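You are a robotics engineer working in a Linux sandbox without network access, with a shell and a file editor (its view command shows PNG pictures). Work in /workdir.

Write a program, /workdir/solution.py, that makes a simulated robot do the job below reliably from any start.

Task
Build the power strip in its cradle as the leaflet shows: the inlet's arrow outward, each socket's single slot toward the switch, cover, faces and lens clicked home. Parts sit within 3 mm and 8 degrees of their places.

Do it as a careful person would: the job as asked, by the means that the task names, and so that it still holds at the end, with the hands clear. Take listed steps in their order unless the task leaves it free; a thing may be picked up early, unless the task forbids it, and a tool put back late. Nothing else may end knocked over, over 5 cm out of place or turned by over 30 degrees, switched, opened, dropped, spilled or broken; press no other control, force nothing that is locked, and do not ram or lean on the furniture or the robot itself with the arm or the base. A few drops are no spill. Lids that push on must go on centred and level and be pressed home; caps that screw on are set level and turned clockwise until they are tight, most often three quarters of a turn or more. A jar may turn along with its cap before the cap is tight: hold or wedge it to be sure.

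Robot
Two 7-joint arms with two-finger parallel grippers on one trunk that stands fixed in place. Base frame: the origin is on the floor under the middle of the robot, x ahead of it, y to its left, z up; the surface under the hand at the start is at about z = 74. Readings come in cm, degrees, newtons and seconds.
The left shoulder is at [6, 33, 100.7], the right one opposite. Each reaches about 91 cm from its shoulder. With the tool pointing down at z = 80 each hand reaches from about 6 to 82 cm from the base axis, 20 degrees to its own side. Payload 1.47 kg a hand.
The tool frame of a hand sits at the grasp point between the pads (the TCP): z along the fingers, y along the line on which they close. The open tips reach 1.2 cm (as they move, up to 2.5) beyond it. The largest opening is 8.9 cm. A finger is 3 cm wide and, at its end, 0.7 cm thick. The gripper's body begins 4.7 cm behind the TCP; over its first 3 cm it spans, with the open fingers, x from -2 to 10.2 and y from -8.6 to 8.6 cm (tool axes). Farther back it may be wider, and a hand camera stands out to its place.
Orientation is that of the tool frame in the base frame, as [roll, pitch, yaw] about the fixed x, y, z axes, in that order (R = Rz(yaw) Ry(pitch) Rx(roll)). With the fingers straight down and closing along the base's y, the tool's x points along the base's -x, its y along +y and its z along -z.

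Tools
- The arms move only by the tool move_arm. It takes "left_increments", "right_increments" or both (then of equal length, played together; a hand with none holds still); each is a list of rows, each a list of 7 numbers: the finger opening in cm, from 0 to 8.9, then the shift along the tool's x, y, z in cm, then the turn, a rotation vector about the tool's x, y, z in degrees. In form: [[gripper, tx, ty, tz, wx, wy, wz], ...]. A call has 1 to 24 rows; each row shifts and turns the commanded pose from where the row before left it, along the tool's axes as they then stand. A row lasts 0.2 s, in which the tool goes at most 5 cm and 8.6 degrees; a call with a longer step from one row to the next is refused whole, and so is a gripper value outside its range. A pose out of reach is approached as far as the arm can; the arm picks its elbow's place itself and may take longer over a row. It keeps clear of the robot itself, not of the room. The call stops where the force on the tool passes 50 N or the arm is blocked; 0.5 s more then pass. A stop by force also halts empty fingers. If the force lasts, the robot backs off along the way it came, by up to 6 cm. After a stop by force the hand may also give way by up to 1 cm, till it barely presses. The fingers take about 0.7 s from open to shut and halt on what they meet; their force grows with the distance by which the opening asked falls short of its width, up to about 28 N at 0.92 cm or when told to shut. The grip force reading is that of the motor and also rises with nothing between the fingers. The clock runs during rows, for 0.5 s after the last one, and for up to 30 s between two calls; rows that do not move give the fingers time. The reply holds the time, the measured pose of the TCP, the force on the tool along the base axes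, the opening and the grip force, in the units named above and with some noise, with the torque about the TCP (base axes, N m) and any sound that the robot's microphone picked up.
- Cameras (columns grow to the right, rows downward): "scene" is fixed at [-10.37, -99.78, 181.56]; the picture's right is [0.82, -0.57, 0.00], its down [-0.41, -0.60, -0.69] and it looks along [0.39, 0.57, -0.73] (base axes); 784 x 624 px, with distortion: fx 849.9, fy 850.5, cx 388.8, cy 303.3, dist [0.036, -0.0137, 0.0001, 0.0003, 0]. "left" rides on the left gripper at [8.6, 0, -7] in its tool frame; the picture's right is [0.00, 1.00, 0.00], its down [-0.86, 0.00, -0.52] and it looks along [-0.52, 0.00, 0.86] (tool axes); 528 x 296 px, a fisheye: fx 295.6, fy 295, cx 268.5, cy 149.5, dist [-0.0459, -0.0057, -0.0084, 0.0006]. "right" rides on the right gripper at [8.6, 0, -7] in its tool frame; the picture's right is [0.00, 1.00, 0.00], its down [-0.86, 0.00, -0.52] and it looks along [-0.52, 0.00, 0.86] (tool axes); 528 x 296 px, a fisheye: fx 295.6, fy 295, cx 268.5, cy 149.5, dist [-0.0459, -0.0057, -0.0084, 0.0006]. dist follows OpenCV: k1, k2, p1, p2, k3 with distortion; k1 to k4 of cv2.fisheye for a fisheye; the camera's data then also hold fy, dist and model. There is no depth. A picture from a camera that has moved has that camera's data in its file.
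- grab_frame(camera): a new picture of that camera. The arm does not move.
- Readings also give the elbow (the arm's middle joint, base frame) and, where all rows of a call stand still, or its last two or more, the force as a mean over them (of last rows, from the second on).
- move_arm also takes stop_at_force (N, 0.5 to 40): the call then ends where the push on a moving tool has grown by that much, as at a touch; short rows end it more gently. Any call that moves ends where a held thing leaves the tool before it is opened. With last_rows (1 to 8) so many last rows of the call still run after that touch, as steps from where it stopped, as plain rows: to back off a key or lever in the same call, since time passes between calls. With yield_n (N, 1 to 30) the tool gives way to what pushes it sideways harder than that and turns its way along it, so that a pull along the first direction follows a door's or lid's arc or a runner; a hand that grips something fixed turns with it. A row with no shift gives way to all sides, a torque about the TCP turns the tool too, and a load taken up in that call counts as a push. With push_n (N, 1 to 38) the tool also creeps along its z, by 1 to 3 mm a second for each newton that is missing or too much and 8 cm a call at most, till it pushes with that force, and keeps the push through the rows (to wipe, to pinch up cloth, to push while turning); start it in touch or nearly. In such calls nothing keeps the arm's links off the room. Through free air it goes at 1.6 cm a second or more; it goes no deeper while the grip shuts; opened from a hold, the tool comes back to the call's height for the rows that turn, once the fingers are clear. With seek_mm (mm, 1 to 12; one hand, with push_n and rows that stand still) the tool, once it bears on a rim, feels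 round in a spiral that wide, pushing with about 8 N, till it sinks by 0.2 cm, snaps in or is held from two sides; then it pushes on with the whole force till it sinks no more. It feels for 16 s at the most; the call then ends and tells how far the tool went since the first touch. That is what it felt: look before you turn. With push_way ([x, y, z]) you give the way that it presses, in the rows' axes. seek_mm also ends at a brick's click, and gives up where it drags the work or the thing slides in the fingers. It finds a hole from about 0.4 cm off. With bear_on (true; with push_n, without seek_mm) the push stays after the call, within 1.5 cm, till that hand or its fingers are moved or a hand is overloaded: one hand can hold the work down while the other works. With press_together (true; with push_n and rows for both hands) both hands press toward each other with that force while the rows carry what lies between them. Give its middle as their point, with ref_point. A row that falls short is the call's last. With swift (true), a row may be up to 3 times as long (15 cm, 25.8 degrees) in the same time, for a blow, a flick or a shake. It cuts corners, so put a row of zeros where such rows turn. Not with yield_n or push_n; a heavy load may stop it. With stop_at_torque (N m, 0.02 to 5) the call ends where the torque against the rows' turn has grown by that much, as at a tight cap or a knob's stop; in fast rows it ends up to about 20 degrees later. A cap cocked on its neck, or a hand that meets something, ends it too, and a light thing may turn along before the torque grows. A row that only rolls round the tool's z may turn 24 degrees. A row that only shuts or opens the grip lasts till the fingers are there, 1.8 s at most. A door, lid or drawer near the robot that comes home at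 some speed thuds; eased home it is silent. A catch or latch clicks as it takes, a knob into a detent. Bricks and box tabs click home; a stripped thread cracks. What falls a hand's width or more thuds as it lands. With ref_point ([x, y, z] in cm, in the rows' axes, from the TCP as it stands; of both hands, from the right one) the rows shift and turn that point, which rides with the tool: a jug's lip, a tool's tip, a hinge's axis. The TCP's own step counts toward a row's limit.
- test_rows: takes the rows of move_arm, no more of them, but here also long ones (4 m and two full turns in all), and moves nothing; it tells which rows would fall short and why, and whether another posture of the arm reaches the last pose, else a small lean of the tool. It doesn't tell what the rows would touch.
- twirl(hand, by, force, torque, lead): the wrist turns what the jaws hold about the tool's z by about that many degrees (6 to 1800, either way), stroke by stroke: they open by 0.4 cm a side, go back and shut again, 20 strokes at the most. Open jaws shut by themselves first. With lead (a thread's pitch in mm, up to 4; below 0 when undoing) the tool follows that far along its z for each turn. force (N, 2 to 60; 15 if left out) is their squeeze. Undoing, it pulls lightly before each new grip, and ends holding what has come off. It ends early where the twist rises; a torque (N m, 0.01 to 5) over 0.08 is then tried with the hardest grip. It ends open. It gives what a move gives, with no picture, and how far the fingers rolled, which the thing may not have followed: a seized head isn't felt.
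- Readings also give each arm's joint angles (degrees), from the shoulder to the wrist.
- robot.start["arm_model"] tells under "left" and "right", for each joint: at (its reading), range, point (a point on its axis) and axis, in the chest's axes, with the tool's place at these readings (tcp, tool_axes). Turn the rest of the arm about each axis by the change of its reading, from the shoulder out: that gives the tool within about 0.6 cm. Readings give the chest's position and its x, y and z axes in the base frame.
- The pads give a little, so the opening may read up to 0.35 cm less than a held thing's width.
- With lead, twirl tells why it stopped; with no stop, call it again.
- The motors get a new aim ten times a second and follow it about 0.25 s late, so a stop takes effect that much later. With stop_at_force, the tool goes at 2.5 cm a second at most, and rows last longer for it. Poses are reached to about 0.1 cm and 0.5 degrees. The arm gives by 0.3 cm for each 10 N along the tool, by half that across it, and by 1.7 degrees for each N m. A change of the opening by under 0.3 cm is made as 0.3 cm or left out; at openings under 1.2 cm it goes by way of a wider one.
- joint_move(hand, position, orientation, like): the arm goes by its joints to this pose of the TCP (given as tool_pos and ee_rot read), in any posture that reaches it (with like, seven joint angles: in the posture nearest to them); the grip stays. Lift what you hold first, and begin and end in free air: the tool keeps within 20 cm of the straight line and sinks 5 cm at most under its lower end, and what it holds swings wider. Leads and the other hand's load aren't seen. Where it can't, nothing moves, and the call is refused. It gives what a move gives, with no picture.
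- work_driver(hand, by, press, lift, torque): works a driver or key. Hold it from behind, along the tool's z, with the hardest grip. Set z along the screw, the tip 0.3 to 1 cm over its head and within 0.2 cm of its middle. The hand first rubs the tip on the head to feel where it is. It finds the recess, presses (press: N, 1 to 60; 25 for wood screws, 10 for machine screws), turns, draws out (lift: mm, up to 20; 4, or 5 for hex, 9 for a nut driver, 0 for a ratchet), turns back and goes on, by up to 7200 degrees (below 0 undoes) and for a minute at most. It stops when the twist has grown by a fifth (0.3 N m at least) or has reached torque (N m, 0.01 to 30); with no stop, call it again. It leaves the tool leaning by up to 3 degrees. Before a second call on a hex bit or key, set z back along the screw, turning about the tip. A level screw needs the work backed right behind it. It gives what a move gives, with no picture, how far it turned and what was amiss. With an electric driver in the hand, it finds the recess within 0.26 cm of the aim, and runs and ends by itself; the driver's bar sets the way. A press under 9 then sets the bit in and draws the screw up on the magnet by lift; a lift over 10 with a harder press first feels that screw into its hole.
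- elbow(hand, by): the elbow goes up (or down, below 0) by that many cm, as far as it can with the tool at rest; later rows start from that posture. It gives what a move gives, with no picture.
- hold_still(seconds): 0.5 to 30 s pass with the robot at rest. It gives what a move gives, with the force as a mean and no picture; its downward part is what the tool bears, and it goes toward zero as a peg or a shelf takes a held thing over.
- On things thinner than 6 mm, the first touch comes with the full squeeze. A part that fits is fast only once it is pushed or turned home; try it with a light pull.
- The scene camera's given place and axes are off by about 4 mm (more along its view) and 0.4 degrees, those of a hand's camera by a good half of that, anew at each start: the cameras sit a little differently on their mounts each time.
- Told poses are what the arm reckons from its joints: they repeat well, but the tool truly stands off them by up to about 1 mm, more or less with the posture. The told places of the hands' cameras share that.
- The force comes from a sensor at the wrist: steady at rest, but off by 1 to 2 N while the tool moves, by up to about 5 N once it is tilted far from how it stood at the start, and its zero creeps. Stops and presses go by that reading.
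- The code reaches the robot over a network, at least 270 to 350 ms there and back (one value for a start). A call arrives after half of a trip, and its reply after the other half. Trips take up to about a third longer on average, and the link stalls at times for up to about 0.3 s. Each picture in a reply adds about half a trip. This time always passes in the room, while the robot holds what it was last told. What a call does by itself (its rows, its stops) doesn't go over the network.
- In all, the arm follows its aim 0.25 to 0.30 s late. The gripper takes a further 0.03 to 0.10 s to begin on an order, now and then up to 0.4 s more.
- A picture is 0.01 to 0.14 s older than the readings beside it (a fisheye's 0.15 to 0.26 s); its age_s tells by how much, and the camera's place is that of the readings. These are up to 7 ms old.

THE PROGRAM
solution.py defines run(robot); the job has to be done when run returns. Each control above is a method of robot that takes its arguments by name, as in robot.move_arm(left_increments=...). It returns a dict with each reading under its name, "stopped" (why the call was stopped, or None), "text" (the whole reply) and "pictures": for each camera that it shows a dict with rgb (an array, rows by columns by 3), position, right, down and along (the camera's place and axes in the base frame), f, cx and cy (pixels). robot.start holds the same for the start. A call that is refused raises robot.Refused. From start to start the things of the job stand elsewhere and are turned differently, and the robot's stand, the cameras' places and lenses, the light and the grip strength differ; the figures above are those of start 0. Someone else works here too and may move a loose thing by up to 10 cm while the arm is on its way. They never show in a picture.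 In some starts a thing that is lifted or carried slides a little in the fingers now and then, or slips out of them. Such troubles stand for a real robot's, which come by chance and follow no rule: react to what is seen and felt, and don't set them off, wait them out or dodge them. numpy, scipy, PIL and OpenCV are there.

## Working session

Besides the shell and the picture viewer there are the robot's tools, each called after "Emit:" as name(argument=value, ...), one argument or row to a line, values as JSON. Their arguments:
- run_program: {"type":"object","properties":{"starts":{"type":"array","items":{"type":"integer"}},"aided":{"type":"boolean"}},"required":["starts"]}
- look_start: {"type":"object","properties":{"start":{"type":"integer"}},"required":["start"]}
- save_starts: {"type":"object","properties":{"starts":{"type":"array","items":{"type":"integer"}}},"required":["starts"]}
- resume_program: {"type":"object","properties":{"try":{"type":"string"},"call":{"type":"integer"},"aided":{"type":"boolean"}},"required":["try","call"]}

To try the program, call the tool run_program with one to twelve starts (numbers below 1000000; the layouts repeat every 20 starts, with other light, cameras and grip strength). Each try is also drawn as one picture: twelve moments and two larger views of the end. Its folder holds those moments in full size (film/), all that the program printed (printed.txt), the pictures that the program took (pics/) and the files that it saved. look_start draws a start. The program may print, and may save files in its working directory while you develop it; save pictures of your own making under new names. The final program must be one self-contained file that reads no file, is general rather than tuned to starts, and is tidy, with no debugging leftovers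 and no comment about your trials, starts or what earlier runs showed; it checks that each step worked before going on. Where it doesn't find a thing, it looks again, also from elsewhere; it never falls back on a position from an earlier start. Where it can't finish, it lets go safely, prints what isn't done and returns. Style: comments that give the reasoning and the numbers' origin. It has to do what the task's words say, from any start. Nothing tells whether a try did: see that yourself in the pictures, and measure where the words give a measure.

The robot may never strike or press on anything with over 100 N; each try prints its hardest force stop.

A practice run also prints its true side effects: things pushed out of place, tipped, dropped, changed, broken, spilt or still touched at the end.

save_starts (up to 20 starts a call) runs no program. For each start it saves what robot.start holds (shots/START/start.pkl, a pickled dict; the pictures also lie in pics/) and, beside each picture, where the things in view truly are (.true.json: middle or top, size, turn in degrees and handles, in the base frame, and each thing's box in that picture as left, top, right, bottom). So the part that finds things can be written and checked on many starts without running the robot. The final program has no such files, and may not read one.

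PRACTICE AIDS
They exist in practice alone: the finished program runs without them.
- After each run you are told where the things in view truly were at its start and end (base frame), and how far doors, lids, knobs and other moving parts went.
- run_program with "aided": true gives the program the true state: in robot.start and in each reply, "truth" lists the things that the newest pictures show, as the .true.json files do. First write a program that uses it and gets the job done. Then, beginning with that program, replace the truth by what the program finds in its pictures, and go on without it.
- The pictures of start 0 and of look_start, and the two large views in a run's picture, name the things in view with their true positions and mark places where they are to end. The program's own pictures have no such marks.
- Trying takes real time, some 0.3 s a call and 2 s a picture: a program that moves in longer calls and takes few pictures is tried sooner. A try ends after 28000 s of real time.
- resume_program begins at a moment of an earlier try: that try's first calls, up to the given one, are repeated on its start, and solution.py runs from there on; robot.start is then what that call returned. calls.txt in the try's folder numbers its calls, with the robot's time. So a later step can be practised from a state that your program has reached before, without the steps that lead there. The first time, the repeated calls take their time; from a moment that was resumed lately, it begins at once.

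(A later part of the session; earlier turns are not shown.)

```bash
cd /workdir && cat src/h_plan.py; cat dev/hook.py; cat mk.sh
```

```text
# --------------------------------------------------------------------------------------------------
# Choosing a hand and a grasp
# --------------------------------------------------------------------------------------------------

# A way to end a move: with this grasp (the tool's pose in the part's frame) the part can be brought to goal.
Ending = collections.namedtuple("Ending", "cost arm grasp width goal action")
Plan = collections.namedtuple("Plan", Ending._fields + ("thing", "opening"))
RELEASE = 0.7  # how much the fingers open to let go
STEEP = 63.0  # the most that the hand can lean with its tips on the table and its body clear of it
MIDDLE = np.array([45.0, 0.0])  # between the shoulders, where both hands reach well


def grasp_pose(kind, grip, flip, lean):
    """The tool's pose in the part's frame, with the part in the middle of the piece of pad that reaches it."""
    angle, width, height, along = grip
    side, tilt = (1 if lean >= 0 else -1), np.radians(max(abs(lean), 0.01))
    half = min(kind.shape.high[2] - height, 2.5) / 2
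    middle = (min(half / np.tan(tilt), 3 / np.cos(tilt) - half * np.tan(tilt)) - half * np.tan(tilt)) / 2
    return (shift(along) @ turn(z=angle + flip) @ shift(side * middle, 0, height) @ turn(y=180 + lean)
            @ shift(1.5 * side, 0, -tip_reach(width)))


def lowest(shape, pose):
    return apply(pose, np.vstack(shape.solids))[:, 2].min()


class Planner(Hands):
    def hand_room(self, arm, T, opening, thing=None):
        """The room round the hand at T and on its way down to there; below zero if it cannot be there."""
        if not (arm.kinematics.reaches(T) and arm.kinematics.reaches(shift(z=CLEAR) @ T)):
            return -1.0
        return self.bench.room(hand_shape(round(opening, 1)), T, [thing])

    def free_spots(self, near, kind):
        """Places on bare table, 4 cm apart, the nearest first."""
        room = cv2.distanceTransform(self.bench.table(), cv2.DIST_L2, 3) * Bench.CELL
        spots = Bench.SPOTS[::8, ::8][room[::8, ::8] > 3.5 + (kind.length > 9)]
        return np.insert(spots[np.argsort(norm(spots - near[:2], axis=1))], 2, self.bench.level, axis=1)

    def insertions(self, kind, target):
        """The endings that put the part in its place."""
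        found = []
        for lean, arm, (n, grip), flip in itertools.product((0, 8, -8, 16, -16), self.arms, enumerate(kind.grips), (0, 180)):
            grasp = grasp_pose(kind, grip, flip, lean)
            goals = [target @ turn(z=360 * i / kind.turns) for i in range(kind.turns)]
            goals = [g for g in goals if self.hand_room(arm, g @ grasp, grip[1] + RELEASE) > 0.03]
            if goals:
                # The more the camera faces away from the shoulder, the freer the wrist.
                goal = max(goals, key=lambda g: abs(wrap(heading(g @ grasp) - arm.kinematics.azimuth(g))))
                cost = 0.2 * abs(lean) + 0.3 * n * (kind is not LENS) + 0.5 * (arm is not self.working)
                found.append(Ending(cost, arm, grasp, grip[1], goal, "insert"))
        return found

    def tippings(self, kind):
        """The endings that turn a toppled part by a quarter toward its feet.

        It is taken with the hand leaning back, and set down with the hand leaning steeply forward. The
        pad's lower corner is put 0.25 cm short of the side that comes down, so that it stays off the
        table. A pad leaning back far would miss a small part, which therefore falls the last 14 degrees.
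        """
        found = []
        for arm, (angle, width, height, _) in itertools.product(self.arms, kind.grips):
            length = kind.size[angle // 90 % 2]
            lean = -25 if length > 2.5 else -13
            corner = shift(length / 2 - 0.25, 0, min(height, 0.4) + 3 * np.sin(np.radians(-lean)))
            grasp = turn(z=angle) @ corner @ turn(y=180 + lean) @ shift(1.5, 0, -tip_reach(width))
            for spot, around in itertools.product(self.free_spots(MIDDLE, kind)[:80], (90, 270, 120, 240)):
                goal = tool_pose((0, 0, 0), arm.kinematics.azimuth(shift(*spot)) + around, STEEP) @ inv(grasp)
                goal = shift(*spot - (*apply(goal, kind.middle)[:2], lowest(kind.shape, goal))) @ goal
                if self.hand_room(arm, goal @ grasp, width + RELEASE) > 1.0 and self.bench.clear_for(kind, goal):
                    found.append(Ending(0.0, arm, grasp, width, goal, "tip"))
                    break
        return found

    def taker(self, giver, rail, insertions):
        """How the other hand can take the rail out of the giver's fingers to its place, or None."""
        for ending in sorted(insertions, key=lambda e: e.cost):
            for pose in (rail, rail @ turn(z=180)):
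                T = pose @ ending.grasp
                if (ending.arm is not giver.arm and self.hand_room(ending.arm, T, 2.2) > 1.0
                        and gap(hand_shape(2.2), T, hand_shape(giver.width), giver.goal @ giver.grasp) > 1.0):
                    return Plan(*ending, Thing(RAIL, pose), 2.2)
        return None

    def handovers(self, kind, insertions):
        """The endings for a rail that lies flat: no hand can both get it off the table and stand it up.

        One hand takes it near an end and rolls over till it is on edge, with the wrist out to its own
        side, high enough for the hand's 8.6 cm of half width to clear the strip.
        """
        found = []
        for arm in self.arms:
            grasp = grasp_pose(kind, (0, kind.size[1], 0.1, 7.5 * arm.side), 90 + 90 * arm.side, 0)
            for spot in self.free_spots(MIDDLE, kind)[:40]:
                level = tool_pose(spot + (7.5, 0, 16), 180)
                rolled = [level @ turn(x=-arm.side * a) for a in (0, 40, 80, 90)]
                ending = Ending(0.0, arm, grasp, kind.size[1], rolled[-1] @ inv(grasp), "hand over")
                if (all(self.hand_room(arm, T, OPEN) > 1.5 for T in rolled[:-1])
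                        and self.taker(ending, ending.goal @ kind.lie, insertions)):
                    found.append(ending)
                    break
        return found

    def pick_plan(self, thing, ending):
        """The ending with the way to take the thing up for it, or None."""
        for spare, cost in ((1.8, 0.0), (0.9, 1.0)):
            opening = ending.width + spare
            room = self.hand_room(ending.arm, thing.pose @ ending.grasp, opening, thing)
            if room > 0.1:
                return Plan(ending.cost + cost + 4 * max(0.0, 0.6 - room), *ending[1:], thing, opening)
        return None

    def direct_plan(self, thing, endings, limit=np.inf):
        """The cheapest way to carry the thing straight to one of the endings, or None."""
        best = None
        for ending in sorted(endings, key=lambda e: e.cost):
            plan = ending.cost < limit and self.pick_plan(thing, ending)
            if plan and plan.cost < limit:
                best, limit = plan, plan.cost
        return best

    def any_picks(self, thing):
        """The six easiest ways to take the thing up at all. A small one may be taken askew, and then
        turns between the pads."""
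        kind, picks = thing.kind, []
        for skew, lean in itertools.product((0, 20, 40) if kind.length < 9 else (0,), (0, 10, -10, 20, -20, 30, -30, 40, 50)):
            for arm, grip, flip, way in itertools.product(self.arms, kind.grips + kind.spare_grips, (0, 180), {skew, -skew}):
                angle, width, height, along = grip
                grasp = grasp_pose(kind, (angle + way, width, min(height, max(0.25, kind.size[2] - 2.0)), along), flip, lean)
                width = width * np.cos(np.radians(skew)) + kind.size[angle // 90 % 2] * np.sin(np.radians(skew))
                picks.append(self.pick_plan(thing, Ending(0.1 * abs(lean) + 0.3 * skew, arm, grasp, width, None, "set down")))
            if sum(map(bool, picks)) > 3:
                break
        return sorted(filter(None, picks), key=lambda p: p.cost)[:6]

    def relay_plan(self, thing, endings):
        """A way to set the thing down on the table where a hand can take it on to one of the endings, or None."""
        kind, picks = thing.kind, self.any_picks(thing)
        for spot in self.free_spots(MIDDLE, kind)[:40 * bool(picks and endings)]:
            for pick, angle in itertools.product(picks, (0, 45, -45, 90, -90, 180)):
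                swept = pick.arm.kinematics.azimuth(shift(*spot)) - pick.arm.kinematics.azimuth(thing.pose)
                goal = shift(*spot) @ turn(z=heading(thing.pose) + angle + swept * (kind.length < 9))
                if (self.bench.clear_for(kind, goal, thing)
                        and self.hand_room(pick.arm, goal @ pick.grasp, pick.width + RELEASE, thing) > 0.8):
                    was, thing.pose = thing.pose, goal
                    onward = self.direct_plan(thing, endings, min(e.cost for e in endings) + 1.3)
                    thing.pose = was
                    if onward:
                        return pick._replace(goal=goal)
        return None

    def plan(self, part, insertions):
        """The next move toward getting one part of this kind into its place. Toppled ones come first."""
        things = self.bench.loose(part)
        kind = next((t.kind for t in things if t.kind is not part), part)
        things = [t for t in things if t.kind is kind]
        endings = insertions if kind is part else self.handovers(kind, insertions) if part is RAIL else self.tippings(kind)
        direct = filter(None, (self.direct_plan(t, endings) for t in things))
        relays = filter(None, (self.relay_plan(t, endings) for t in things))
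        plan = min(direct, key=lambda p: p.cost, default=None) or next(relays, None)
        if plan is None:  # perhaps it was seen wrongly: it will be looked for anew
            self.bench.things = [t for t in self.bench.things if t not in things]
            self.last_seen[part] = things[0].middle
            raise Trouble(f"no hand can get at the {kind.name}")
        return plan


import pickle, time, traceback
np.set_printoptions(precision=2, suppress=True, linewidth=220)
DEV = dict(n=0, t0=time.time(), calls=0, robot=None, log=[])
_print = print
def print(*a, flush=True):
    with open('log.txt', 'a') as f: _print(*a, file=f)
def dbg(*a):
    print('[%d]' % DEV['calls'], *[round(float(x), 2) if isinstance(x, (float, np.floating)) else x for x in a], flush=True)
def dbg_move(arm, rows, options):
    off = np.r_[(arm.pose - arm.aim)[:3, 3], untwist(arm.pose @ inv(arm.aim))[3:]]
    extra = {k: v for k, v in arm.reply.items() if not k.startswith(('left', 'right', 'chest', 'stopped in')) and k not in ('truth', 'text', 'time_s', 'stopped', 'pictures')}
    print('    .%d' % DEV['calls'], arm.hand[0], len(rows), options or '', arm.pose[:3, 3], 'off', off, 'F', arm.force, 'w', arm.width, 'J', arm.joints[[2, 3, 6]].round(), (arm.reply['stopped'] or '').replace('the force on the tool changed by as much as was asked; the commanded pose now lies on the row\'s line, as far along as the tool got','F'), extra or '', flush=True)
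def _draw(view, sets, tag, labels=()):
    k = 2
    im = cv2.resize((255 * (view.rgb / 255.) ** .7).astype(np.uint8), None, fx=k, fy=k, interpolation=cv2.INTER_CUBIC)
    for n, uv in enumerate(sets):
        for u in uv: cv2.circle(im, tuple(int(round(a * 16)) for a in (u + .5) * k - .5), 7, (255, 0, 255) if n == 0 or labels else (0, 255, 0), -1, cv2.LINE_AA, 4)
        if labels and len(uv): cv2.putText(im, labels[n], tuple(int(a) for a in uv.min(0) * k), 0, .45, (255, 255, 0), 1)
    cv2.imwrite('v%03d_%s.jpg' % (DEV['calls'], tag), im[..., ::-1], [cv2.IMWRITE_JPEG_QUALITY, 88])
def kind_id(k): return k.name if k.part is k else '%s %d' % (k.name, k.part.toppled.index(k))
ALL_KINDS = {kind_id(k): k for p in list(globals().values()) if isinstance(p, Kind) for k in [p] + p.toppled}
def _keep(tag, view, things, **more):
    d = {k: v for k, v in view.data.items() if k != 'rgb'}
    d['png'] = cv2.imencode('.png', view.rgb)[1]
    rec = dict(tag=tag, call=DEV['calls'], pic=d, hand=view.arm.hand, lens=view.arm.lens.copy(), mount=view.arm.mount, width=view.arm.width,
               things=[(kind_id(t.kind), t.pose.copy(), t.loose, t.seen_from) for t in things], truth=DEV.get('truth'), expect=DEV.get('expect'), **more)
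    with open('log.pkl', 'ab') as f: pickle.dump(rec, f)
def dbg_view(tag, view, things):
    _draw(view, [seen_edges(view, t.kind.shape, inv(view.pose) @ t.pose)[2] for t in things], tag, [t.kind.name.split()[-1][:5] + kind_id(t.kind)[-1] * (t.kind.part is not t.kind) for t in things])
    _keep(tag, view, things)
def dbg_terms(tag, view, terms, x):
    _draw(view, [seen_edges(v, s, p(x))[2] for v, s, p in terms], tag)
    job = DEV['job']
    _keep(tag, view, job.bench.things, load=view.arm.load and (kind_id(view.arm.load[0].kind), view.arm.load[1]))
def dbg_find(*a): pass
def dbg_tries(tries, views):
    if len(views) > 1: dbg('IDENTIFY', len(views), ['%s %.0f: %.0f' % (kind_id(t.kind), heading(t.pose), s) for s, t in sorted(tries, key=lambda p: -p[0])[:3]])
def dbg_things(things):
    for t in things: dbg('  thing', t.kind.name, t.middle, heading(t.pose), t.seen_from, t.loose)
class _Robot:
    def __init__(s, r): s._r = r; s.start = r.start; s.Refused = r.Refused
    def __getattr__(s, n):
        f = getattr(s._r, n)
        def g(**k):
            DEV['calls'] += 1
            r = f(**k)
            if 'truth' in r and n == 'grab_frame': DEV['truth'] = r['truth']
            return r
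        return g
import io, base64
class _P(pickle.Pickler):
    def persistent_id(s, o):
        if isinstance(o, _Robot): return 'robot'
        if isinstance(o, Kind): return 'kind:' + kind_id(o)
        if o is DEV['robot'].Refused: return 'refused'
        if isinstance(o, type) and o.__module__ == Job.__module__: return 'cls:' + o.__name__
class _U(pickle.Unpickler):
    def persistent_load(s, i):
        if i == 'robot': return DEV['robot']
        if i[:4] == 'cls:': return globals()[i[4:]]
        if i == 'refused': return DEV['robot'].Refused
        return ALL_KINDS[i[5:]]
def dbg_state(job):
    with open('state%04d.pkl' % DEV['calls'], 'wb') as f: _P(f).dump(job.__dict__)
    dbg('STATE step', job.done, 'time', max(a.reply['time_s'] for a in job.arms))
RESUME = None
_run = run
_init = Job.__init__
def _init2(self, robot):
    DEV['job'] = self; DEV['robot'] = robot
    if RESUME:
        import zlib
        self.__dict__.update(_U(io.BytesIO(zlib.decompress(base64.b64decode(RESUME[1])))).load()); DEV['calls'] = RESUME[0]
    else: _init(self, robot)
Job.__init__ = _init2
def run(robot):
    try: _run(_Robot(robot))
    except Exception: print(traceback.format_exc())
    _print('real', round(time.time() - DEV['t0']), 'cpu', round(time.process_time()), 'steps', DEV['job'].done, [l.strip()[:70] for l in open('log.txt') if 'TROUBLE' in l or 'Not done' in l or 'Error' in l][:8])

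# ---- test of righting: lay parts over on purpose before their step
DEV_TOPPLE = ()
_fit = Job.fit_part
def _lay(job, thing, angle):
    k = copy.copy(thing.kind); k.grips = [(angle, k.size[1 - angle // 90 % 2], max(.25, k.size[2] - 2), 0)]
    E = job.tippings(k)
    for _ in range(4):
        p = job.direct_plan(thing, E) or job.relay_plan(thing, E)
        thing = job.look_closely(p); p = job.pick_plan(thing, Ending(*p[:6]))
        job.pick(p); job.set_down(p.arm, p.goal)
        if p.action == 'tip': return p.goal
        thing = Thing(thing.kind, p.goal); job.bench.things.append(thing)
def _verdict(job, part):
    if DEV.get('expect') is not None:
        E = DEV['expect']; t = min(job.bench.loose(part), key=lambda t: norm(t.middle - E[:3, 3])); P = t.pose @ t.kind.lie
        err = min(norm(untwist(inv(P) @ E @ turn(z=360 * i / part.turns))[3:]) for i in range(part.turns))
        dbg('VERDICT', part.name, kind_id(t.kind), 'RIGHT' if err < 35 else 'WRONG', round(err), [(u['centre'], u['yaw'], u['tilt']) for u in DEV.get('truth') or [] if norm(np.array(u['centre']) - t.middle) < 1.5])
_set = Job.set_down
def _set2(job, arm, goal):
    DEV['expect'] = goal @ arm.load[0].kind.lie; _set(job, arm, goal)
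Job.set_down = _set2
def _drop_rail(job, n):
    p = job.plan(RAIL, job.insertions(RAIL, job.strip @ STEPS[1][1])); thing = job.look_closely(p); p = job.pick_plan(thing, Ending(*p[:6])); job.pick(p); arm = p.arm
    for spot in job.free_spots(np.array([42., -20.]), RAIL):
        goal = shift(*spot) @ turn(z=heading(thing.pose) + n % 5 * 20)
        if job.bench.clear_for(RAIL, goal) and job.hand_room(arm, goal @ p.grasp, 5) > 1: break
    job.travel(arm, goal @ p.grasp); arm.go(between(arm.aim, shift(z=3) @ goal @ p.grasp @ turn(x=15 * (n % 2 * 2 - 1)))); arm.load = None; arm.grip(5); arm.go(between(arm.aim, shift(z=7) @ goal @ p.grasp)); job.last_seen[RAIL] = goal[:3, 3]
def _stock(job, part):
    job.resolve_doubts()
    while len(job.bench.all_of(part)) < part.count: job.search(part, job.last_seen[part])
    _verdict(job, part)
def _fit2(job, part, place):
    n = DEV.setdefault('seed', int(abs(job.strip[0, 3]) * 100)) + job.done
    if job.done in DEV_TOPPLE and (part.toppled) and DEV.get('toppled') != job.done:
        DEV['toppled'] = job.done
        try:
            if part is RAIL: _drop_rail(job, n)
            else:
                things = sorted(job.bench.loose(part), key=lambda t: -norm(t.middle[:2] - MIDDLE)); _lay(job, things[0], n % 4 * 90 * (part is not LENS)); _stock(job, part)
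                t = [t for t in job.bench.loose(part) if t.kind is not part]
                if t and (n % 3 == 2 or part in (FACE, LENS) and n % 2) and part is not SWITCH: _lay(job, t[0], 180); _stock(job, part)
                for _ in range(8):
                    if all(t.kind is part for t in job.bench.loose(part)): break
                    p = job.plan(part, []); dbg('PLAN', kind_id(p.thing.kind), p.action, p.arm.hand, p.thing.middle); t = job.look_closely(p); p = t and job.pick_plan(t, Ending(*p[:6]))
                    if p:
                        job.pick(p); job.set_down(p.arm, p.goal)
                        if p.action == 'set down': job.bench.things.append(Thing(t.kind, p.goal))
                    _stock(job, part)
        except Exception:
            print('DEV', traceback.format_exc())
            if job.working.load: job.put_aside(job.working)
    DEV['expect'] = None
    if DEV_NOFIT and job.done > 2: return
    return _fit(job, part, place)
DEV_NOFIT = False
Job.fit_part = _fit2
#!/bin/bash
# dev build: mk.sh [extra python line]; final build: mk.sh final
cd /workdir
if [ "$1" = final ]; then cat src/*.py | grep -v '  #D$' | sed 's/#F //' > solution.py
else (cat src/*.py dev/hook.py; echo "DEV_STEPS=99"; echo "$1") > solution.py; fi
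python3 -m py_compile solution.py && wc -l solution.py
```

```bash
cd /workdir && cat src/i_job.py
```

```text
# --------------------------------------------------------------------------------------------------
# The job
# --------------------------------------------------------------------------------------------------

# The leaflet's steps: what goes where, in the shell's frame.
STEPS = ([(SHELL, shift())]
         + [(RAIL, shift(RAIL_X, s * RAIL_Y, FLOOR)) for s in SIDES]
         + [(INLET, shift(INLET_X, 0, FLOOR)), (SWITCH, shift(SWITCH_X, 0, FLOOR)), (RESISTOR, shift(LAMP_X, 0, 1.15))]
         + [(BLOCK, shift(x, 0, FLOOR)) for x in SOCKETS[::-1]]
         + [(SHUTTER, shift(x, 0, FLOOR + 1.7)) for x in SOCKETS[::-1]]
         + [(COVER, shift(0, 0, RIM))]
         + [(FACE, shift(x, 0, RIM + LID - 0.7)) for x in SOCKETS]
         + [(LENS, shift(LAMP_X, 0, RIM + LID - 0.66))])
CLICKS = (COVER, FACE, LENS)
DROP_IN = (SHELL, RESISTOR)  # these have play in their seats; all others are push fits
FIRM = 32.0  # newtons; with the arm's lag the push peaks some 6 N higher, past the 35 N of the tightest fits
TRIES = 6  # for each step
# Where to try a part that misses its seat (tool's x and y). The pads centre it, so a miss is mostly along them.
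NUDGES = 0.1 * np.array([(0, 0), (-1, 0), (1, 0), (0, 0), (0, 1), (0, -1), (-2, 0), (2, 0), (-1, 1), (-1, -1), (1, 1), (1, -1)])
SOFTNESS = 0.07  # cm that the arm stays behind its aim for each newton


class Job(Planner):
    def __init__(self, robot):
        super().__init__(robot)
        self.refused = robot.Refused
        self.done = 0  # how many of the leaflet's steps
        self.strip = None  # the shell's frame: where it is to go, then where it is
        self.trims = {}  # for each hand and kind of part, the nudge with which the last one went in

    def look_closely(self, plan):
        """From over the thing. Gives it as now seen, or None if it no longer lies like that."""
        arm, old = plan.arm, plan.thing
        kind = old.kind
        self.last_seen[kind.part] = old.middle
        arm.opening = plan.opening
        view = self.look_from(arm, self.raised(arm, old.pose @ plan.grasp, CLEAR + 5 * (kind.length > 9)))
        self.bench.note(view, old)
        thing = min(self.bench.loose(kind.part), key=lambda t: norm(t.middle - old.middle), default=None)
        if thing is None or thing.kind is not kind or thing.doubtful or norm(thing.middle - old.middle) > 2.5:
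            return None
        thing.pose = fit_thing(thing, view, 0.4).pose
        dbg_view("close", view, [thing])  #D
        dbg("close", kind.name, thing.middle, heading(thing.pose), edge_support(view, thing).mean())  #D
        if not shows(view, thing):
            self.bench.things.remove(thing)
            return None
        period = 360 / kind.turns  # of the ways round that look alike, the one it was planned with
        thing.pose = thing.pose @ turn(z=period * round(wrap(heading(old.pose) - heading(thing.pose)) / period))
        return thing if abs(wrap(heading(old.pose) - heading(thing.pose))) < 12 else None

    def grasp(self, plan):
        """Shut the fingers on the thing between them."""
        arm, thing = plan.arm, plan.thing
        least = min(plan.width, thing.kind.size[:2].min()) if plan.action == "set down" else plan.width
        arm.grip(least - 1.2)
        self.bench.things.remove(thing)
        width = arm.width
        if not least - 0.45 < width < plan.width + 0.25:
            arm.grip(max(plan.opening, width + RELEASE))
            raise Trouble(f"the fingers shut to {width:.1f} cm on the {thing.kind.name}")
        # The pads square the part up and centre it; along them it stays where it stood.
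        x = untwist(inv(arm.pose) @ thing.pose @ plan.grasp)
        arm.load = thing, twist([x[0], 0, x[2], 0, x[4], 0]) @ inv(plan.grasp)
        arm.held_width, arm.snapped = min(width, least), False
        dbg("held", arm.width, x)  #D

    def pick(self, plan):
        arm, thing = plan.arm, plan.thing
        T = thing.pose @ plan.grasp
        if norm((arm.aim - T)[:2, 3]) > 1.0 or norm(untwist(inv(arm.aim) @ T)[3:]) > 4:
            self.travel(arm, T)
        if arm.sink(T, TOUCH) > 0.3:
            raise Trouble(f"the fingers met something beside the {thing.kind.name}")
        view = arm.look()
        seen = fit_thing(thing, view, 0.2)
        dbg_view("bottom", view, [seen])  #D
        dbg("bottom", seen.middle - thing.middle, heading(seen.pose) - heading(thing.pose), edge_support(view, seen).mean())  #D
        if not shows(view, seen):
            raise Trouble(f"the {thing.kind.name} is not between the fingers")
        thing.pose = seen.pose
        T = thing.pose @ plan.grasp
        if norm((arm.pose - T)[:3, 3]) > 0.2:
            arm.go([shift(z=0.3) @ T, T])
        self.grasp(plan)

    def strip_offset(self, view):
        """How far the strip shows from where it is reckoned to be: the arm's own error, and the shell's play."""
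        fixed = [t for t in self.bench.things if not t.loose]
        marks = [t for t in fixed if t.kind is not CRADLE]
        if sum(len(edge_support(view.behind(u for u in fixed if u is not t), t)) for t in marks) < 40:
            marks = fixed
        centre, back = shift(*view.tool[:3, 3]), inv(view.pose)

        def offset(x):
            return centre @ twist([x[0], x[1], 0, 0, 0, x[2]]) @ inv(centre)

        terms = [(view.behind(u for u in fixed if u is not t), t.kind.shape, lambda x, t=t: back @ offset(x) @ t.pose)
                 for t in marks]
        x, fit = fit_edges(terms, [0.1, 0.1, 0.2])
        dbg("strip", x, fit)  #D
        dbg_terms("strip", view, terms, x)  #D
        return offset(x)

    def sight_load(self, arm, view):
        """Bring up to date where the part is in the fingers. Gives whether it has stayed as it was taken.

        Sizes that are off by a hair make a small part seem nearer or farther, so only what it has moved
        across the line of sight counts.
        """
        thing, held = arm.load
        middle, back = shift(*apply(held, thing.kind.middle) * (0, 0, 1)), inv(view.pose) @ view.tool
        sight = (middle - inv(back))[:3, 3] * (1, 0, 1)
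        sight /= norm(sight)

        def moved(x):
            return middle @ twist(x[:6] + x[6] * np.r_[sight, 0, 0, 0]) @ inv(middle) @ held

        small = thing.kind.length < 9
        terms = [(view, thing.kind.shape, lambda x: back @ moved(x))]
        still, fit = fit_edges(terms, [0.06, 0.05, 0.02, 0.2, 0.3, 0.2, 0.15 if small else 0.02], search=False)
        slid, better = fit_edges(terms, [0.3, 0.05, 0.3, 0.2, 3.0, 0.2, 0.02])
        across = np.cross(sight, slid[:3])[1]
        dbg("load", still, fit, slid, better, "across", across)  #D
        dbg_terms("load", view, terms, slid if better > fit + 0.07 else still)  #D
        if max(fit, better) < 0.3:
            raise Trouble(f"the {thing.kind.name} does not sit right in the fingers")
        stayed = better < fit + 0.07 or (small and abs(across) < 0.08 and abs(slid[4]) < 3)
        arm.load = thing, moved((still if stayed else slid) * (1, 1, 1, 1, 1, 1, 0))
        return stayed

    def sight(self, arm, goal):
        """The tool's pose that brings the part to its goal in the strip.

        One picture shows both the part in the fingers and the strip under it, so most errors cancel.
        """
        view = arm.look()
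        self.sight_load(arm, view)
        thing, held = arm.load
        return self.strip_offset(view.behind([Thing(thing.kind, view.tool @ held)])) @ goal @ inv(held)

    def let_go(self, arm):
        arm.load = None
        arm.grip(arm.width + RELEASE)
        arm.rise(4.0)

    def press(self, arm, T, force=FIRM):
        """Push down toward T till the force is reached. Gives how far above T the tool is then."""
        return arm.sink(T, force, beyond=0.5 + force * SOFTNESS, step=0.25)

    def seat(self, arm, T):
        """Set the part down at T, and push it home if it needs that. Gives how far it is still up, 0 if it is in."""
        kind = arm.load[0].kind
        touched = high = arm.sink(T, TOUCH, beyond=0.8, step=0.3)
        dbg("touch", kind.name, (arm.pose - T)[:3, 3], untwist(arm.pose @ inv(T))[3:], arm.force)  #D
        if kind not in DROP_IN and touched < 1.2:
            T = shift(*(arm.pose - T)[:2, 3]) @ T  # the seat's bevel has led the hand to the middle
            high = self.press(arm, T, FIRM / 2 if kind is RAIL else FIRM)
            dbg("pressed", kind.name, (arm.pose - T)[:3, 3], untwist(arm.pose @ inv(T))[3:], arm.force)  #D
        return high * (not arm.snapped and high > (0.5 if touched - high > 0.2 or kind is RESISTOR else 0.25))

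    def inspect(self, arm, thing):
        """The thing in the strip as a picture shows it, and how far its worst corner is from its place."""
        arm.grip(OPEN)
        view = arm.look()
        others = [t for t in self.bench.things if not t.loose]
        there = Thing(thing.kind, self.strip_offset(view.behind([thing])) @ thing.pose)
        view = view.behind(others)
        seen = fit_thing(there, view, 0.06, 0.25)
        if not shows(view, seen):
            seen = fit_thing(there, view, 0.4, 0.4)
        corners = np.vstack(thing.kind.shape.solids)
        off = norm(apply(seen.pose, corners) - apply(there.pose, corners), axis=1).max()
        dbg("after", untwist(inv(there.pose) @ seen.pose), off, edge_support(view, seen).mean())  #D
        dbg_view("after", view, [seen])  #D
        return (seen, off) if shows(view, seen) else (None, np.inf)

    def press_top(self, arm, thing):
        """Push the part down with the shut fingertips, which stand over it. Gives how far it is still up."""
        arm.grip(0.0)
        top = thing.pose[2, 3] + thing.kind.shape.high[2]
        T = shift(z=top - lowest(hand_shape(0.0), arm.aim)) @ arm.aim
        high = arm.sink(T, TOUCH, beyond=0.5, step=0.3)
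        if high < 1.0:
            high = self.press(arm, T)
        dbg("press_top", high, arm.snapped)  #D
        arm.rise(3.0)
        return high

    def insert(self, plan):
        arm, kind = plan.arm, plan.thing.kind
        hover = shift(z=2.0 + (kind is COVER))
        T = plan.goal @ inv(arm.load[1])
        self.travel(arm, T)
        if arm.sink(hover @ T, TOUCH) > 0.4:
            raise Trouble(f"the {kind.name} met something over its place")
        trim = self.trims.get((arm.hand, kind.name), np.zeros(2))
        for nudge in trim + NUDGES:
            T = self.sight(arm, plan.goal) @ shift(*nudge)
            if not self.seat(arm, T):
                self.trims[arm.hand, kind.name] = np.clip(nudge, -0.1, 0.1)
                break
            arm.go(between(arm.aim, hover @ T, 1.0))
        else:
            raise Trouble(f"the {kind.name} does not go into its place")
        self.let_go(arm)
        self.confirm(arm, Thing(kind, plan.goal))

    def confirm(self, arm, thing):
        """Check the part that the hand has just let go in its place, and press it again if in doubt."""
        kind = thing.kind
        seen, off = self.inspect(arm, thing)
        good = off < 0.35 and (arm.snapped or kind not in CLICKS)
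        if not good and kind not in DROP_IN + (SWITCH,):  # a push on the switch's top would work its rocker
            good = abs(self.press_top(arm, thing)) < 0.25
        if not good:
            self.bench.things += [seen] * bool(seen)
            raise Trouble(f"the {kind.name} is not home")
        if kind is SHELL:
            thing.pose = self.strip = thing.pose @ twist(untwist(inv(thing.pose) @ seen.pose) * (1, 1, 0, 0, 0, 1))
        thing.loose = False
        self.bench.things.append(thing)

    def set_down(self, arm, goal):
        """Lower what the hand holds till it touches the table, and let go."""
        kind = arm.load[0].kind
        T = goal @ inv(arm.load[1])
        self.travel(arm, T)
        high = arm.sink(T, TOUCH, beyond=1.5)
        dbg("set down", kind.name, high, arm.force)  #D
        dbg_view("setdown", arm.look(), [])  #D
        self.let_go(arm)
        self.last_seen[kind.part] = goal[:3, 3]

    def put_aside(self, arm):
        """Set what the hand holds on the nearest free place, with the hand turned as it is."""
        thing, held = arm.load
        for spot, angle in itertools.product(self.free_spots(arm.pose[:2, 3], thing.kind)[:150], (0, 45, -45, 90, -90)):
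            goal = turn(z=angle) @ arm.pose @ held
            goal = shift(*spot - (*apply(goal, thing.kind.middle)[:2], lowest(thing.kind.shape, goal))) @ goal
            if self.bench.clear_for(thing.kind, goal) and self.hand_room(arm, goal @ inv(held), arm.width + RELEASE) > 1:
                return self.set_down(arm, goal)
        raise Trouble(f"there is no room to put the {thing.kind.name} down")

    def hand_over(self, plan, insertions):
        """Roll the flat rail on edge in the air and pass it to the other hand. Gives that hand's plan."""
        giver = plan.arm
        rolled = plan.goal @ plan.grasp
        level = rolled @ turn(x=90 * giver.side)
        onward = self.taker(plan, plan.goal @ plan.thing.kind.lie, insertions)
        self.travel(giver, level)
        try:
            giver.go(between(giver.aim, rolled))
            onward.thing.pose = giver.pose @ giver.load[1] @ inv(plan.goal) @ onward.thing.pose
            self.working, onward.arm.opening = onward.arm, onward.opening
            self.travel(onward.arm, shift(z=CLEAR) @ onward.thing.pose @ onward.grasp)
            self.bench.things.append(onward.thing)
            self.pick(onward)
            giver.load = None
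            giver.grip(giver.width + 1.5)
        finally:
            self.bench.things = [t for t in self.bench.things if t is not onward.thing]
            if onward.arm.load:  # draw the open fingers off the rail, till there is room to roll back
                away = shift(*-15 * rolled[:3, 2])
                giver.go(between(giver.aim, away @ rolled) + between(away @ rolled, away @ level))
                self.working = giver
                self.park()
                self.working = onward.arm
            else:
                if self.working is onward.arm:
                    self.park()
                self.working = giver
                giver.go(between(giver.aim, level))
        return onward

    def fit_part(self, part, place):
        """One step of the leaflet, from wherever an earlier attempt has left off."""
        if self.working and self.working.load:
            self.put_aside(self.working)
        insertions = self.insertions(part, self.strip @ place)
        for _ in range(12):
            self.resolve_doubts()
            if len(self.bench.all_of(part)) < part.count:
                self.search(part, self.last_seen.get(part, self.strip[:3, 3]))
                continue
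            plan = self.plan(part, insertions)
            dbg("PLAN", plan.thing.kind.name, plan.action, plan.arm.hand, plan.thing.middle, "yaw", heading(plan.thing.pose @ plan.grasp), "lean", lean_of(plan.grasp), plan.width, plan.opening, plan.goal[:3, 3])  #D
            thing = self.look_closely(plan)
            plan = thing and self.pick_plan(thing, Ending(*plan[:6]))
            if not plan:
                continue
            self.pick(plan)
            if plan.action in ("insert", "hand over"):
                return self.insert(plan if plan.action == "insert" else self.hand_over(plan, insertions))
            self.set_down(plan.arm, plan.goal)
            if plan.action == "set down":
                self.bench.things.append(Thing(thing.kind, plan.goal, thing.seen_from))
        raise Trouble(f"the {part.name} could not be fitted")

    def attempt(self, action, *arguments):
        """Try again after a setback, up to TRIES times in all."""
        for left in range(TRIES)[::-1]:
            try:
                return action(*arguments)
            except (Trouble, self.refused) as trouble:
                dbg("TROUBLE", trouble)  #D
                if self.working: dbg_view("trouble", self.working.look(), [])  #D
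                if not left:
                    raise Trouble(trouble) from None
                print(f"Trying again: {trouble}")
                if isinstance(trouble, Slip):
                    self.last_seen[trouble.part] = trouble.where
        return None

    def build(self):
        if self.strip is None:  #D
            self.strip = self.attempt(self.take_stock).pose @ shift(z=PLATE)  #D
        #F self.strip = self.attempt(self.take_stock).pose @ shift(z=PLATE)
        while self.done < len(STEPS):
            dbg_state(self)  #D
            if self.done >= DEV_STEPS: return  #D
            self.bench.upset = None
            self.attempt(self.fit_part, *STEPS[self.done])
            self.done += 1

    def withdraw(self):
        if self.working and self.working.load:
            self.put_aside(self.working)
        self.park()


def run(robot):
    job = Job(robot)
    for action in (job.build, lambda: job.attempt(job.withdraw)):
        try:
            action()
        except Trouble as trouble:
            print(f"Stopped: {trouble}")
    left = collections.Counter(kind.name for kind, _ in STEPS[job.done:])
    print("Not done: " + ", ".join(f"{name} ({n})" for name, n in left.items()) if left else "The strip is built.")
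```

```bash
cd /workdir && cat dev/l.sh; ls runs | tail -5; W=170 dev/l.sh 20 17 'TROUBLE|Error|VERDICT|IDENTIFY|DEV' 0 0 40; echo; tail -25 runs/020_start17/log.txt | cut -c1-200
```

```text
#!/bin/bash
# l.sh RUN START pattern before after
sed -e 's/ off \[[^]]*\]//' -e "s/{'stop_at_force': \([0-9.]*\)}/F<\1/" -e 's/  */ /g' -e 's/stopped in row/row/' /workdir/runs/$(printf %03d $1)_start$2/log.txt | grep -B${4:-6} -A${5:-2} -m${6:-9} -E "$3" | cut -c1-${W:-190}
019_start8
019_start9
020_start17
020_start18
020_start19
[71] TROUBLE the shell slipped out of the fingers
--
DEV Traceback (most recent call last):
--
[102] TROUBLE the right hand was stopped: the arm fell short
--
[115] IDENTIFY 2 ['toppled rail 0 31: 293', 'toppled rail 0 -149: 244', 'rail 31: 111']
--
[130] TROUBLE the rail is not between the fingers
--
[154] IDENTIFY 4 ['shutter 1: 89', 'shutter 91: 37']
--
[164] IDENTIFY 4 ['shutter 0: 92', 'shutter 90: 50']
--
[179] IDENTIFY 4 ['toppled rail 0 -89: 547', 'toppled rail 0 91: 521', 'rail 91: 189']
--
AttributeError: 'NoneType' object has no attribute 'toppled'

Traceback (most recent call last):
  File "solution.py", line 1912, in run
    try: _run(_Robot(robot))
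         ~~~~^^^^^^^^^^^^^^^
  File "solution.py", line 1829, in run
    action()
    ~~~~~~^^
  File "solution.py", line 1816, in build
    self.attempt(self.fit_part, *STEPS[self.done])
    ~~~~~~~~~~~~^^^^^^^^^^^^^^^^^^^^^^^^^^^^^^^^^^
  File "solution.py", line 1797, in attempt
    return action(*arguments)
  File "solution.py", line 1969, in _fit2
    return _fit(job, part, place)
  File "solution.py", line 1775, in fit_part
    self.resolve_doubts()
    ~~~~~~~~~~~~~~~~~~~^^
  File "solution.py", line 1259, in resolve_doubts
    self.bench.identify(thing, list(filter(None, views)))
    ~~~~~~~~~~~~~~~~~~~^^^^^^^^^^^^^^^^^^^^^^^^^^^^^^^^^^
  File "solution.py", line 1070, in identify
    kinds = [k for k in [*SMALL_KINDS, RAIL, *self.upset.toppled]
                                              ^^^^^^^^^^^^^^^^^^
AttributeError: 'NoneType' object has no attribute 'toppled'
```

```bash
cd /workdir && W=200 dev/l.sh 20 18 'TROUBLE|Error|VERDICT|IDENTIFY|DEV' 0 0 70
```

```text
[112] IDENTIFY 3 ['toppled rail 0 5: 587', 'toppled rail 0 -175: 528', 'rail 5: 124']
--
[208] IDENTIFY 4 ['contact block 46: 575', 'contact block 136: 229', 'toppled inlet 0 -44: 123']
--
[218] IDENTIFY 4 ['contact block 178: 564', 'contact block 88: 205', 'toppled inlet 0 91: 121']
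--
[229] IDENTIFY 4 ['toppled inlet 0 128: 426', 'toppled inlet 2 127: 384', 'toppled inlet 2 -53: 369']
[229] VERDICT inlet toppled inlet 0 RIGHT 14 [([32.2, 27.7, 75.1], 127.0, 90)]
--
[267] IDENTIFY 4 ['toppled inlet 4 81: 322', 'toppled inlet 4 -99: 321', 'toppled inlet 1 171: 307']
[267] VERDICT inlet toppled inlet 4 RIGHT 3 []
--
[302] IDENTIFY 4 ['toppled inlet 2 -53: 433', 'toppled inlet 0 -53: 383', 'toppled inlet 2 127: 372']
[302] VERDICT inlet toppled inlet 2 RIGHT 14 [([32.1, 27.7, 75.1], 127.0, 90)]
--
[314] VERDICT inlet toppled inlet 2 RIGHT 0 [([35.9, -0.1, 75.1], -123.0, 90)]
--
[340] IDENTIFY 4 ['inlet -99: 464', 'toppled inlet 4 80: 374', 'toppled inlet 4 -100: 373']
[340] VERDICT inlet inlet RIGHT 3 [([52.0, 24.1, 75.5], -101.0, 0)]
--
[366] IDENTIFY 4 ['toppled switch 1 -109: 396', 'toppled switch 1 71: 324', 'toppled switch 0 -115: 184']
[366] VERDICT switch toppled switch 1 RIGHT 2 [([68.0, 12.0, 75.3], -19.0, 90)]
--
[390] IDENTIFY 3 ['contact block 125: 387', 'contact block -145: 141', 'resistor 35: 34']
--
[399] IDENTIFY 4 ['switch 168: 622', 'toppled switch 2 167: 303', 'switch -103: 250']
[399] VERDICT switch switch RIGHT 2 [([68.0, 19.9, 76.2], 168.0, 0)]
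--
DEV Traceback (most recent call last):
--
DEV Traceback (most recent call last):
--
AttributeError: 'NoneType' object has no attribute 'pose'
--
[429] IDENTIFY 3 ['toppled contact block 1 -64: 335', 'toppled contact block 1 117: 178', 'toppled contact block 0 -65: 163']
[429] VERDICT contact block toppled contact block 1 RIGHT 2 [([68.1, 28.1, 75.3], 26.0, 90)]
--
[458] IDENTIFY 4 ['contact block 152: 593', 'toppled contact block 2 152: 264', 'contact block -118: 217']
[458] VERDICT contact block contact block RIGHT 14 [([32.1, -7.7, 75.0], 152.0, 0)]
--
[482] IDENTIFY 4 ['toppled shutter 1 -84: 276', 'toppled shutter 1 91: 255', 'toppled shutter 1 -156: 117']
[482] VERDICT shutter toppled shutter 1 RIGHT 16 [([60.0, 32.3, 75.0], -1.0, 90)]
--
[504] IDENTIFY 3 ['shutter 53: 300', 'toppled shutter 2 53: 217', 'shutter 143: 124']
--
[512] IDENTIFY 3 ['shutter 21: 272', 'toppled shutter 2 21: 217', 'shutter 109: 106']
[512] VERDICT shutter shutter RIGHT 14 [([71.9, 24.2, 74.6], -158.0, 0)]
--
[560] IDENTIFY 4 ['toppled shutter 0 119: 269', 'toppled shutter 0 -62: 236', 'shutter 118: 188']
[560] VERDICT shutter toppled shutter 0 RIGHT 14 [([32.0, 8.0, 74.7], 118.0, 90)]
--
[595] IDENTIFY 4 ['shutter 127: 401', 'toppled shutter 2 127: 293', 'shutter -140: 158']
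[595] VERDICT shutter shutter RIGHT 14 [([32.1, 27.9, 74.6], 127.0, 0)]
--
[620] IDENTIFY 4 ['toppled shutter 1 -89: 273', 'toppled shutter 1 93: 231', 'toppled shutter 1 -178: 146']
[620] VERDICT shutter toppled shutter 1 RIGHT 14 [([60.0, 32.2, 75.0], 179.0, 90)]
--
[645] IDENTIFY 4 ['shutter 24: 327', 'toppled shutter 2 24: 290', 'shutter 114: 145']
[645] VERDICT shutter shutter WRONG 166 [([56.0, 28.2, 74.6], -156.0, 180)]
--
[683] IDENTIFY 4 ['toppled socket face 0 -90: 632', 'toppled socket face 2 -90: 522', 'toppled socket face 3 -91: 387']
[683] VERDICT socket face toppled socket face 0 RIGHT 2 []
--
[707] IDENTIFY 4 ['toppled socket face 4 -94: 584', 'toppled socket face 4 86: 584', 'toppled socket face 4 -4: 450']
[707] VERDICT socket face toppled socket face 4 WRONG 179 []
--
[733] IDENTIFY 4 ['socket face 89: 798', 'socket face -91: 571', 'toppled socket face 4 179: 366']
[733] VERDICT socket face socket face WRONG 180 []
--
[774] IDENTIFY 4 ['toppled socket face 3 88: 697', 'toppled socket face 1 88: 591', 'toppled socket face 0 87: 408']
[774] VERDICT socket face toppled socket face 3 RIGHT 2 []
--
[798] IDENTIFY 4 ['socket face 115: 784', 'socket face -65: 564', 'toppled socket face 4 -155: 389']
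--
[813] IDENTIFY 4 ['toppled socket face 4 29: 558', 'toppled socket face 4 -151: 558', 'toppled socket face 4 -61: 402']
[813] VERDICT socket face toppled socket face 4 RIGHT 14 []
--
[841] IDENTIFY 4 ['socket face 87: 792', 'socket face -93: 569', 'toppled socket face 4 -93: 349']
[841] VERDICT socket face socket face WRONG 92 []
--
[879] IDENTIFY 4 ['toppled socket face 2 -90: 612', 'toppled socket face 0 -90: 507', 'toppled socket face 1 -91: 367']
[879] VERDICT socket face toppled socket face 2 RIGHT 2 []
--
[904] IDENTIFY 4 ['socket face -95: 796', 'socket face 85: 574', 'toppled socket face 4 175: 351']
[904] VERDICT socket face socket face RIGHT 14 []
--
DEV Traceback (most recent call last):
--
AttributeError: 'NoneType' object has no attribute 'pose'
```

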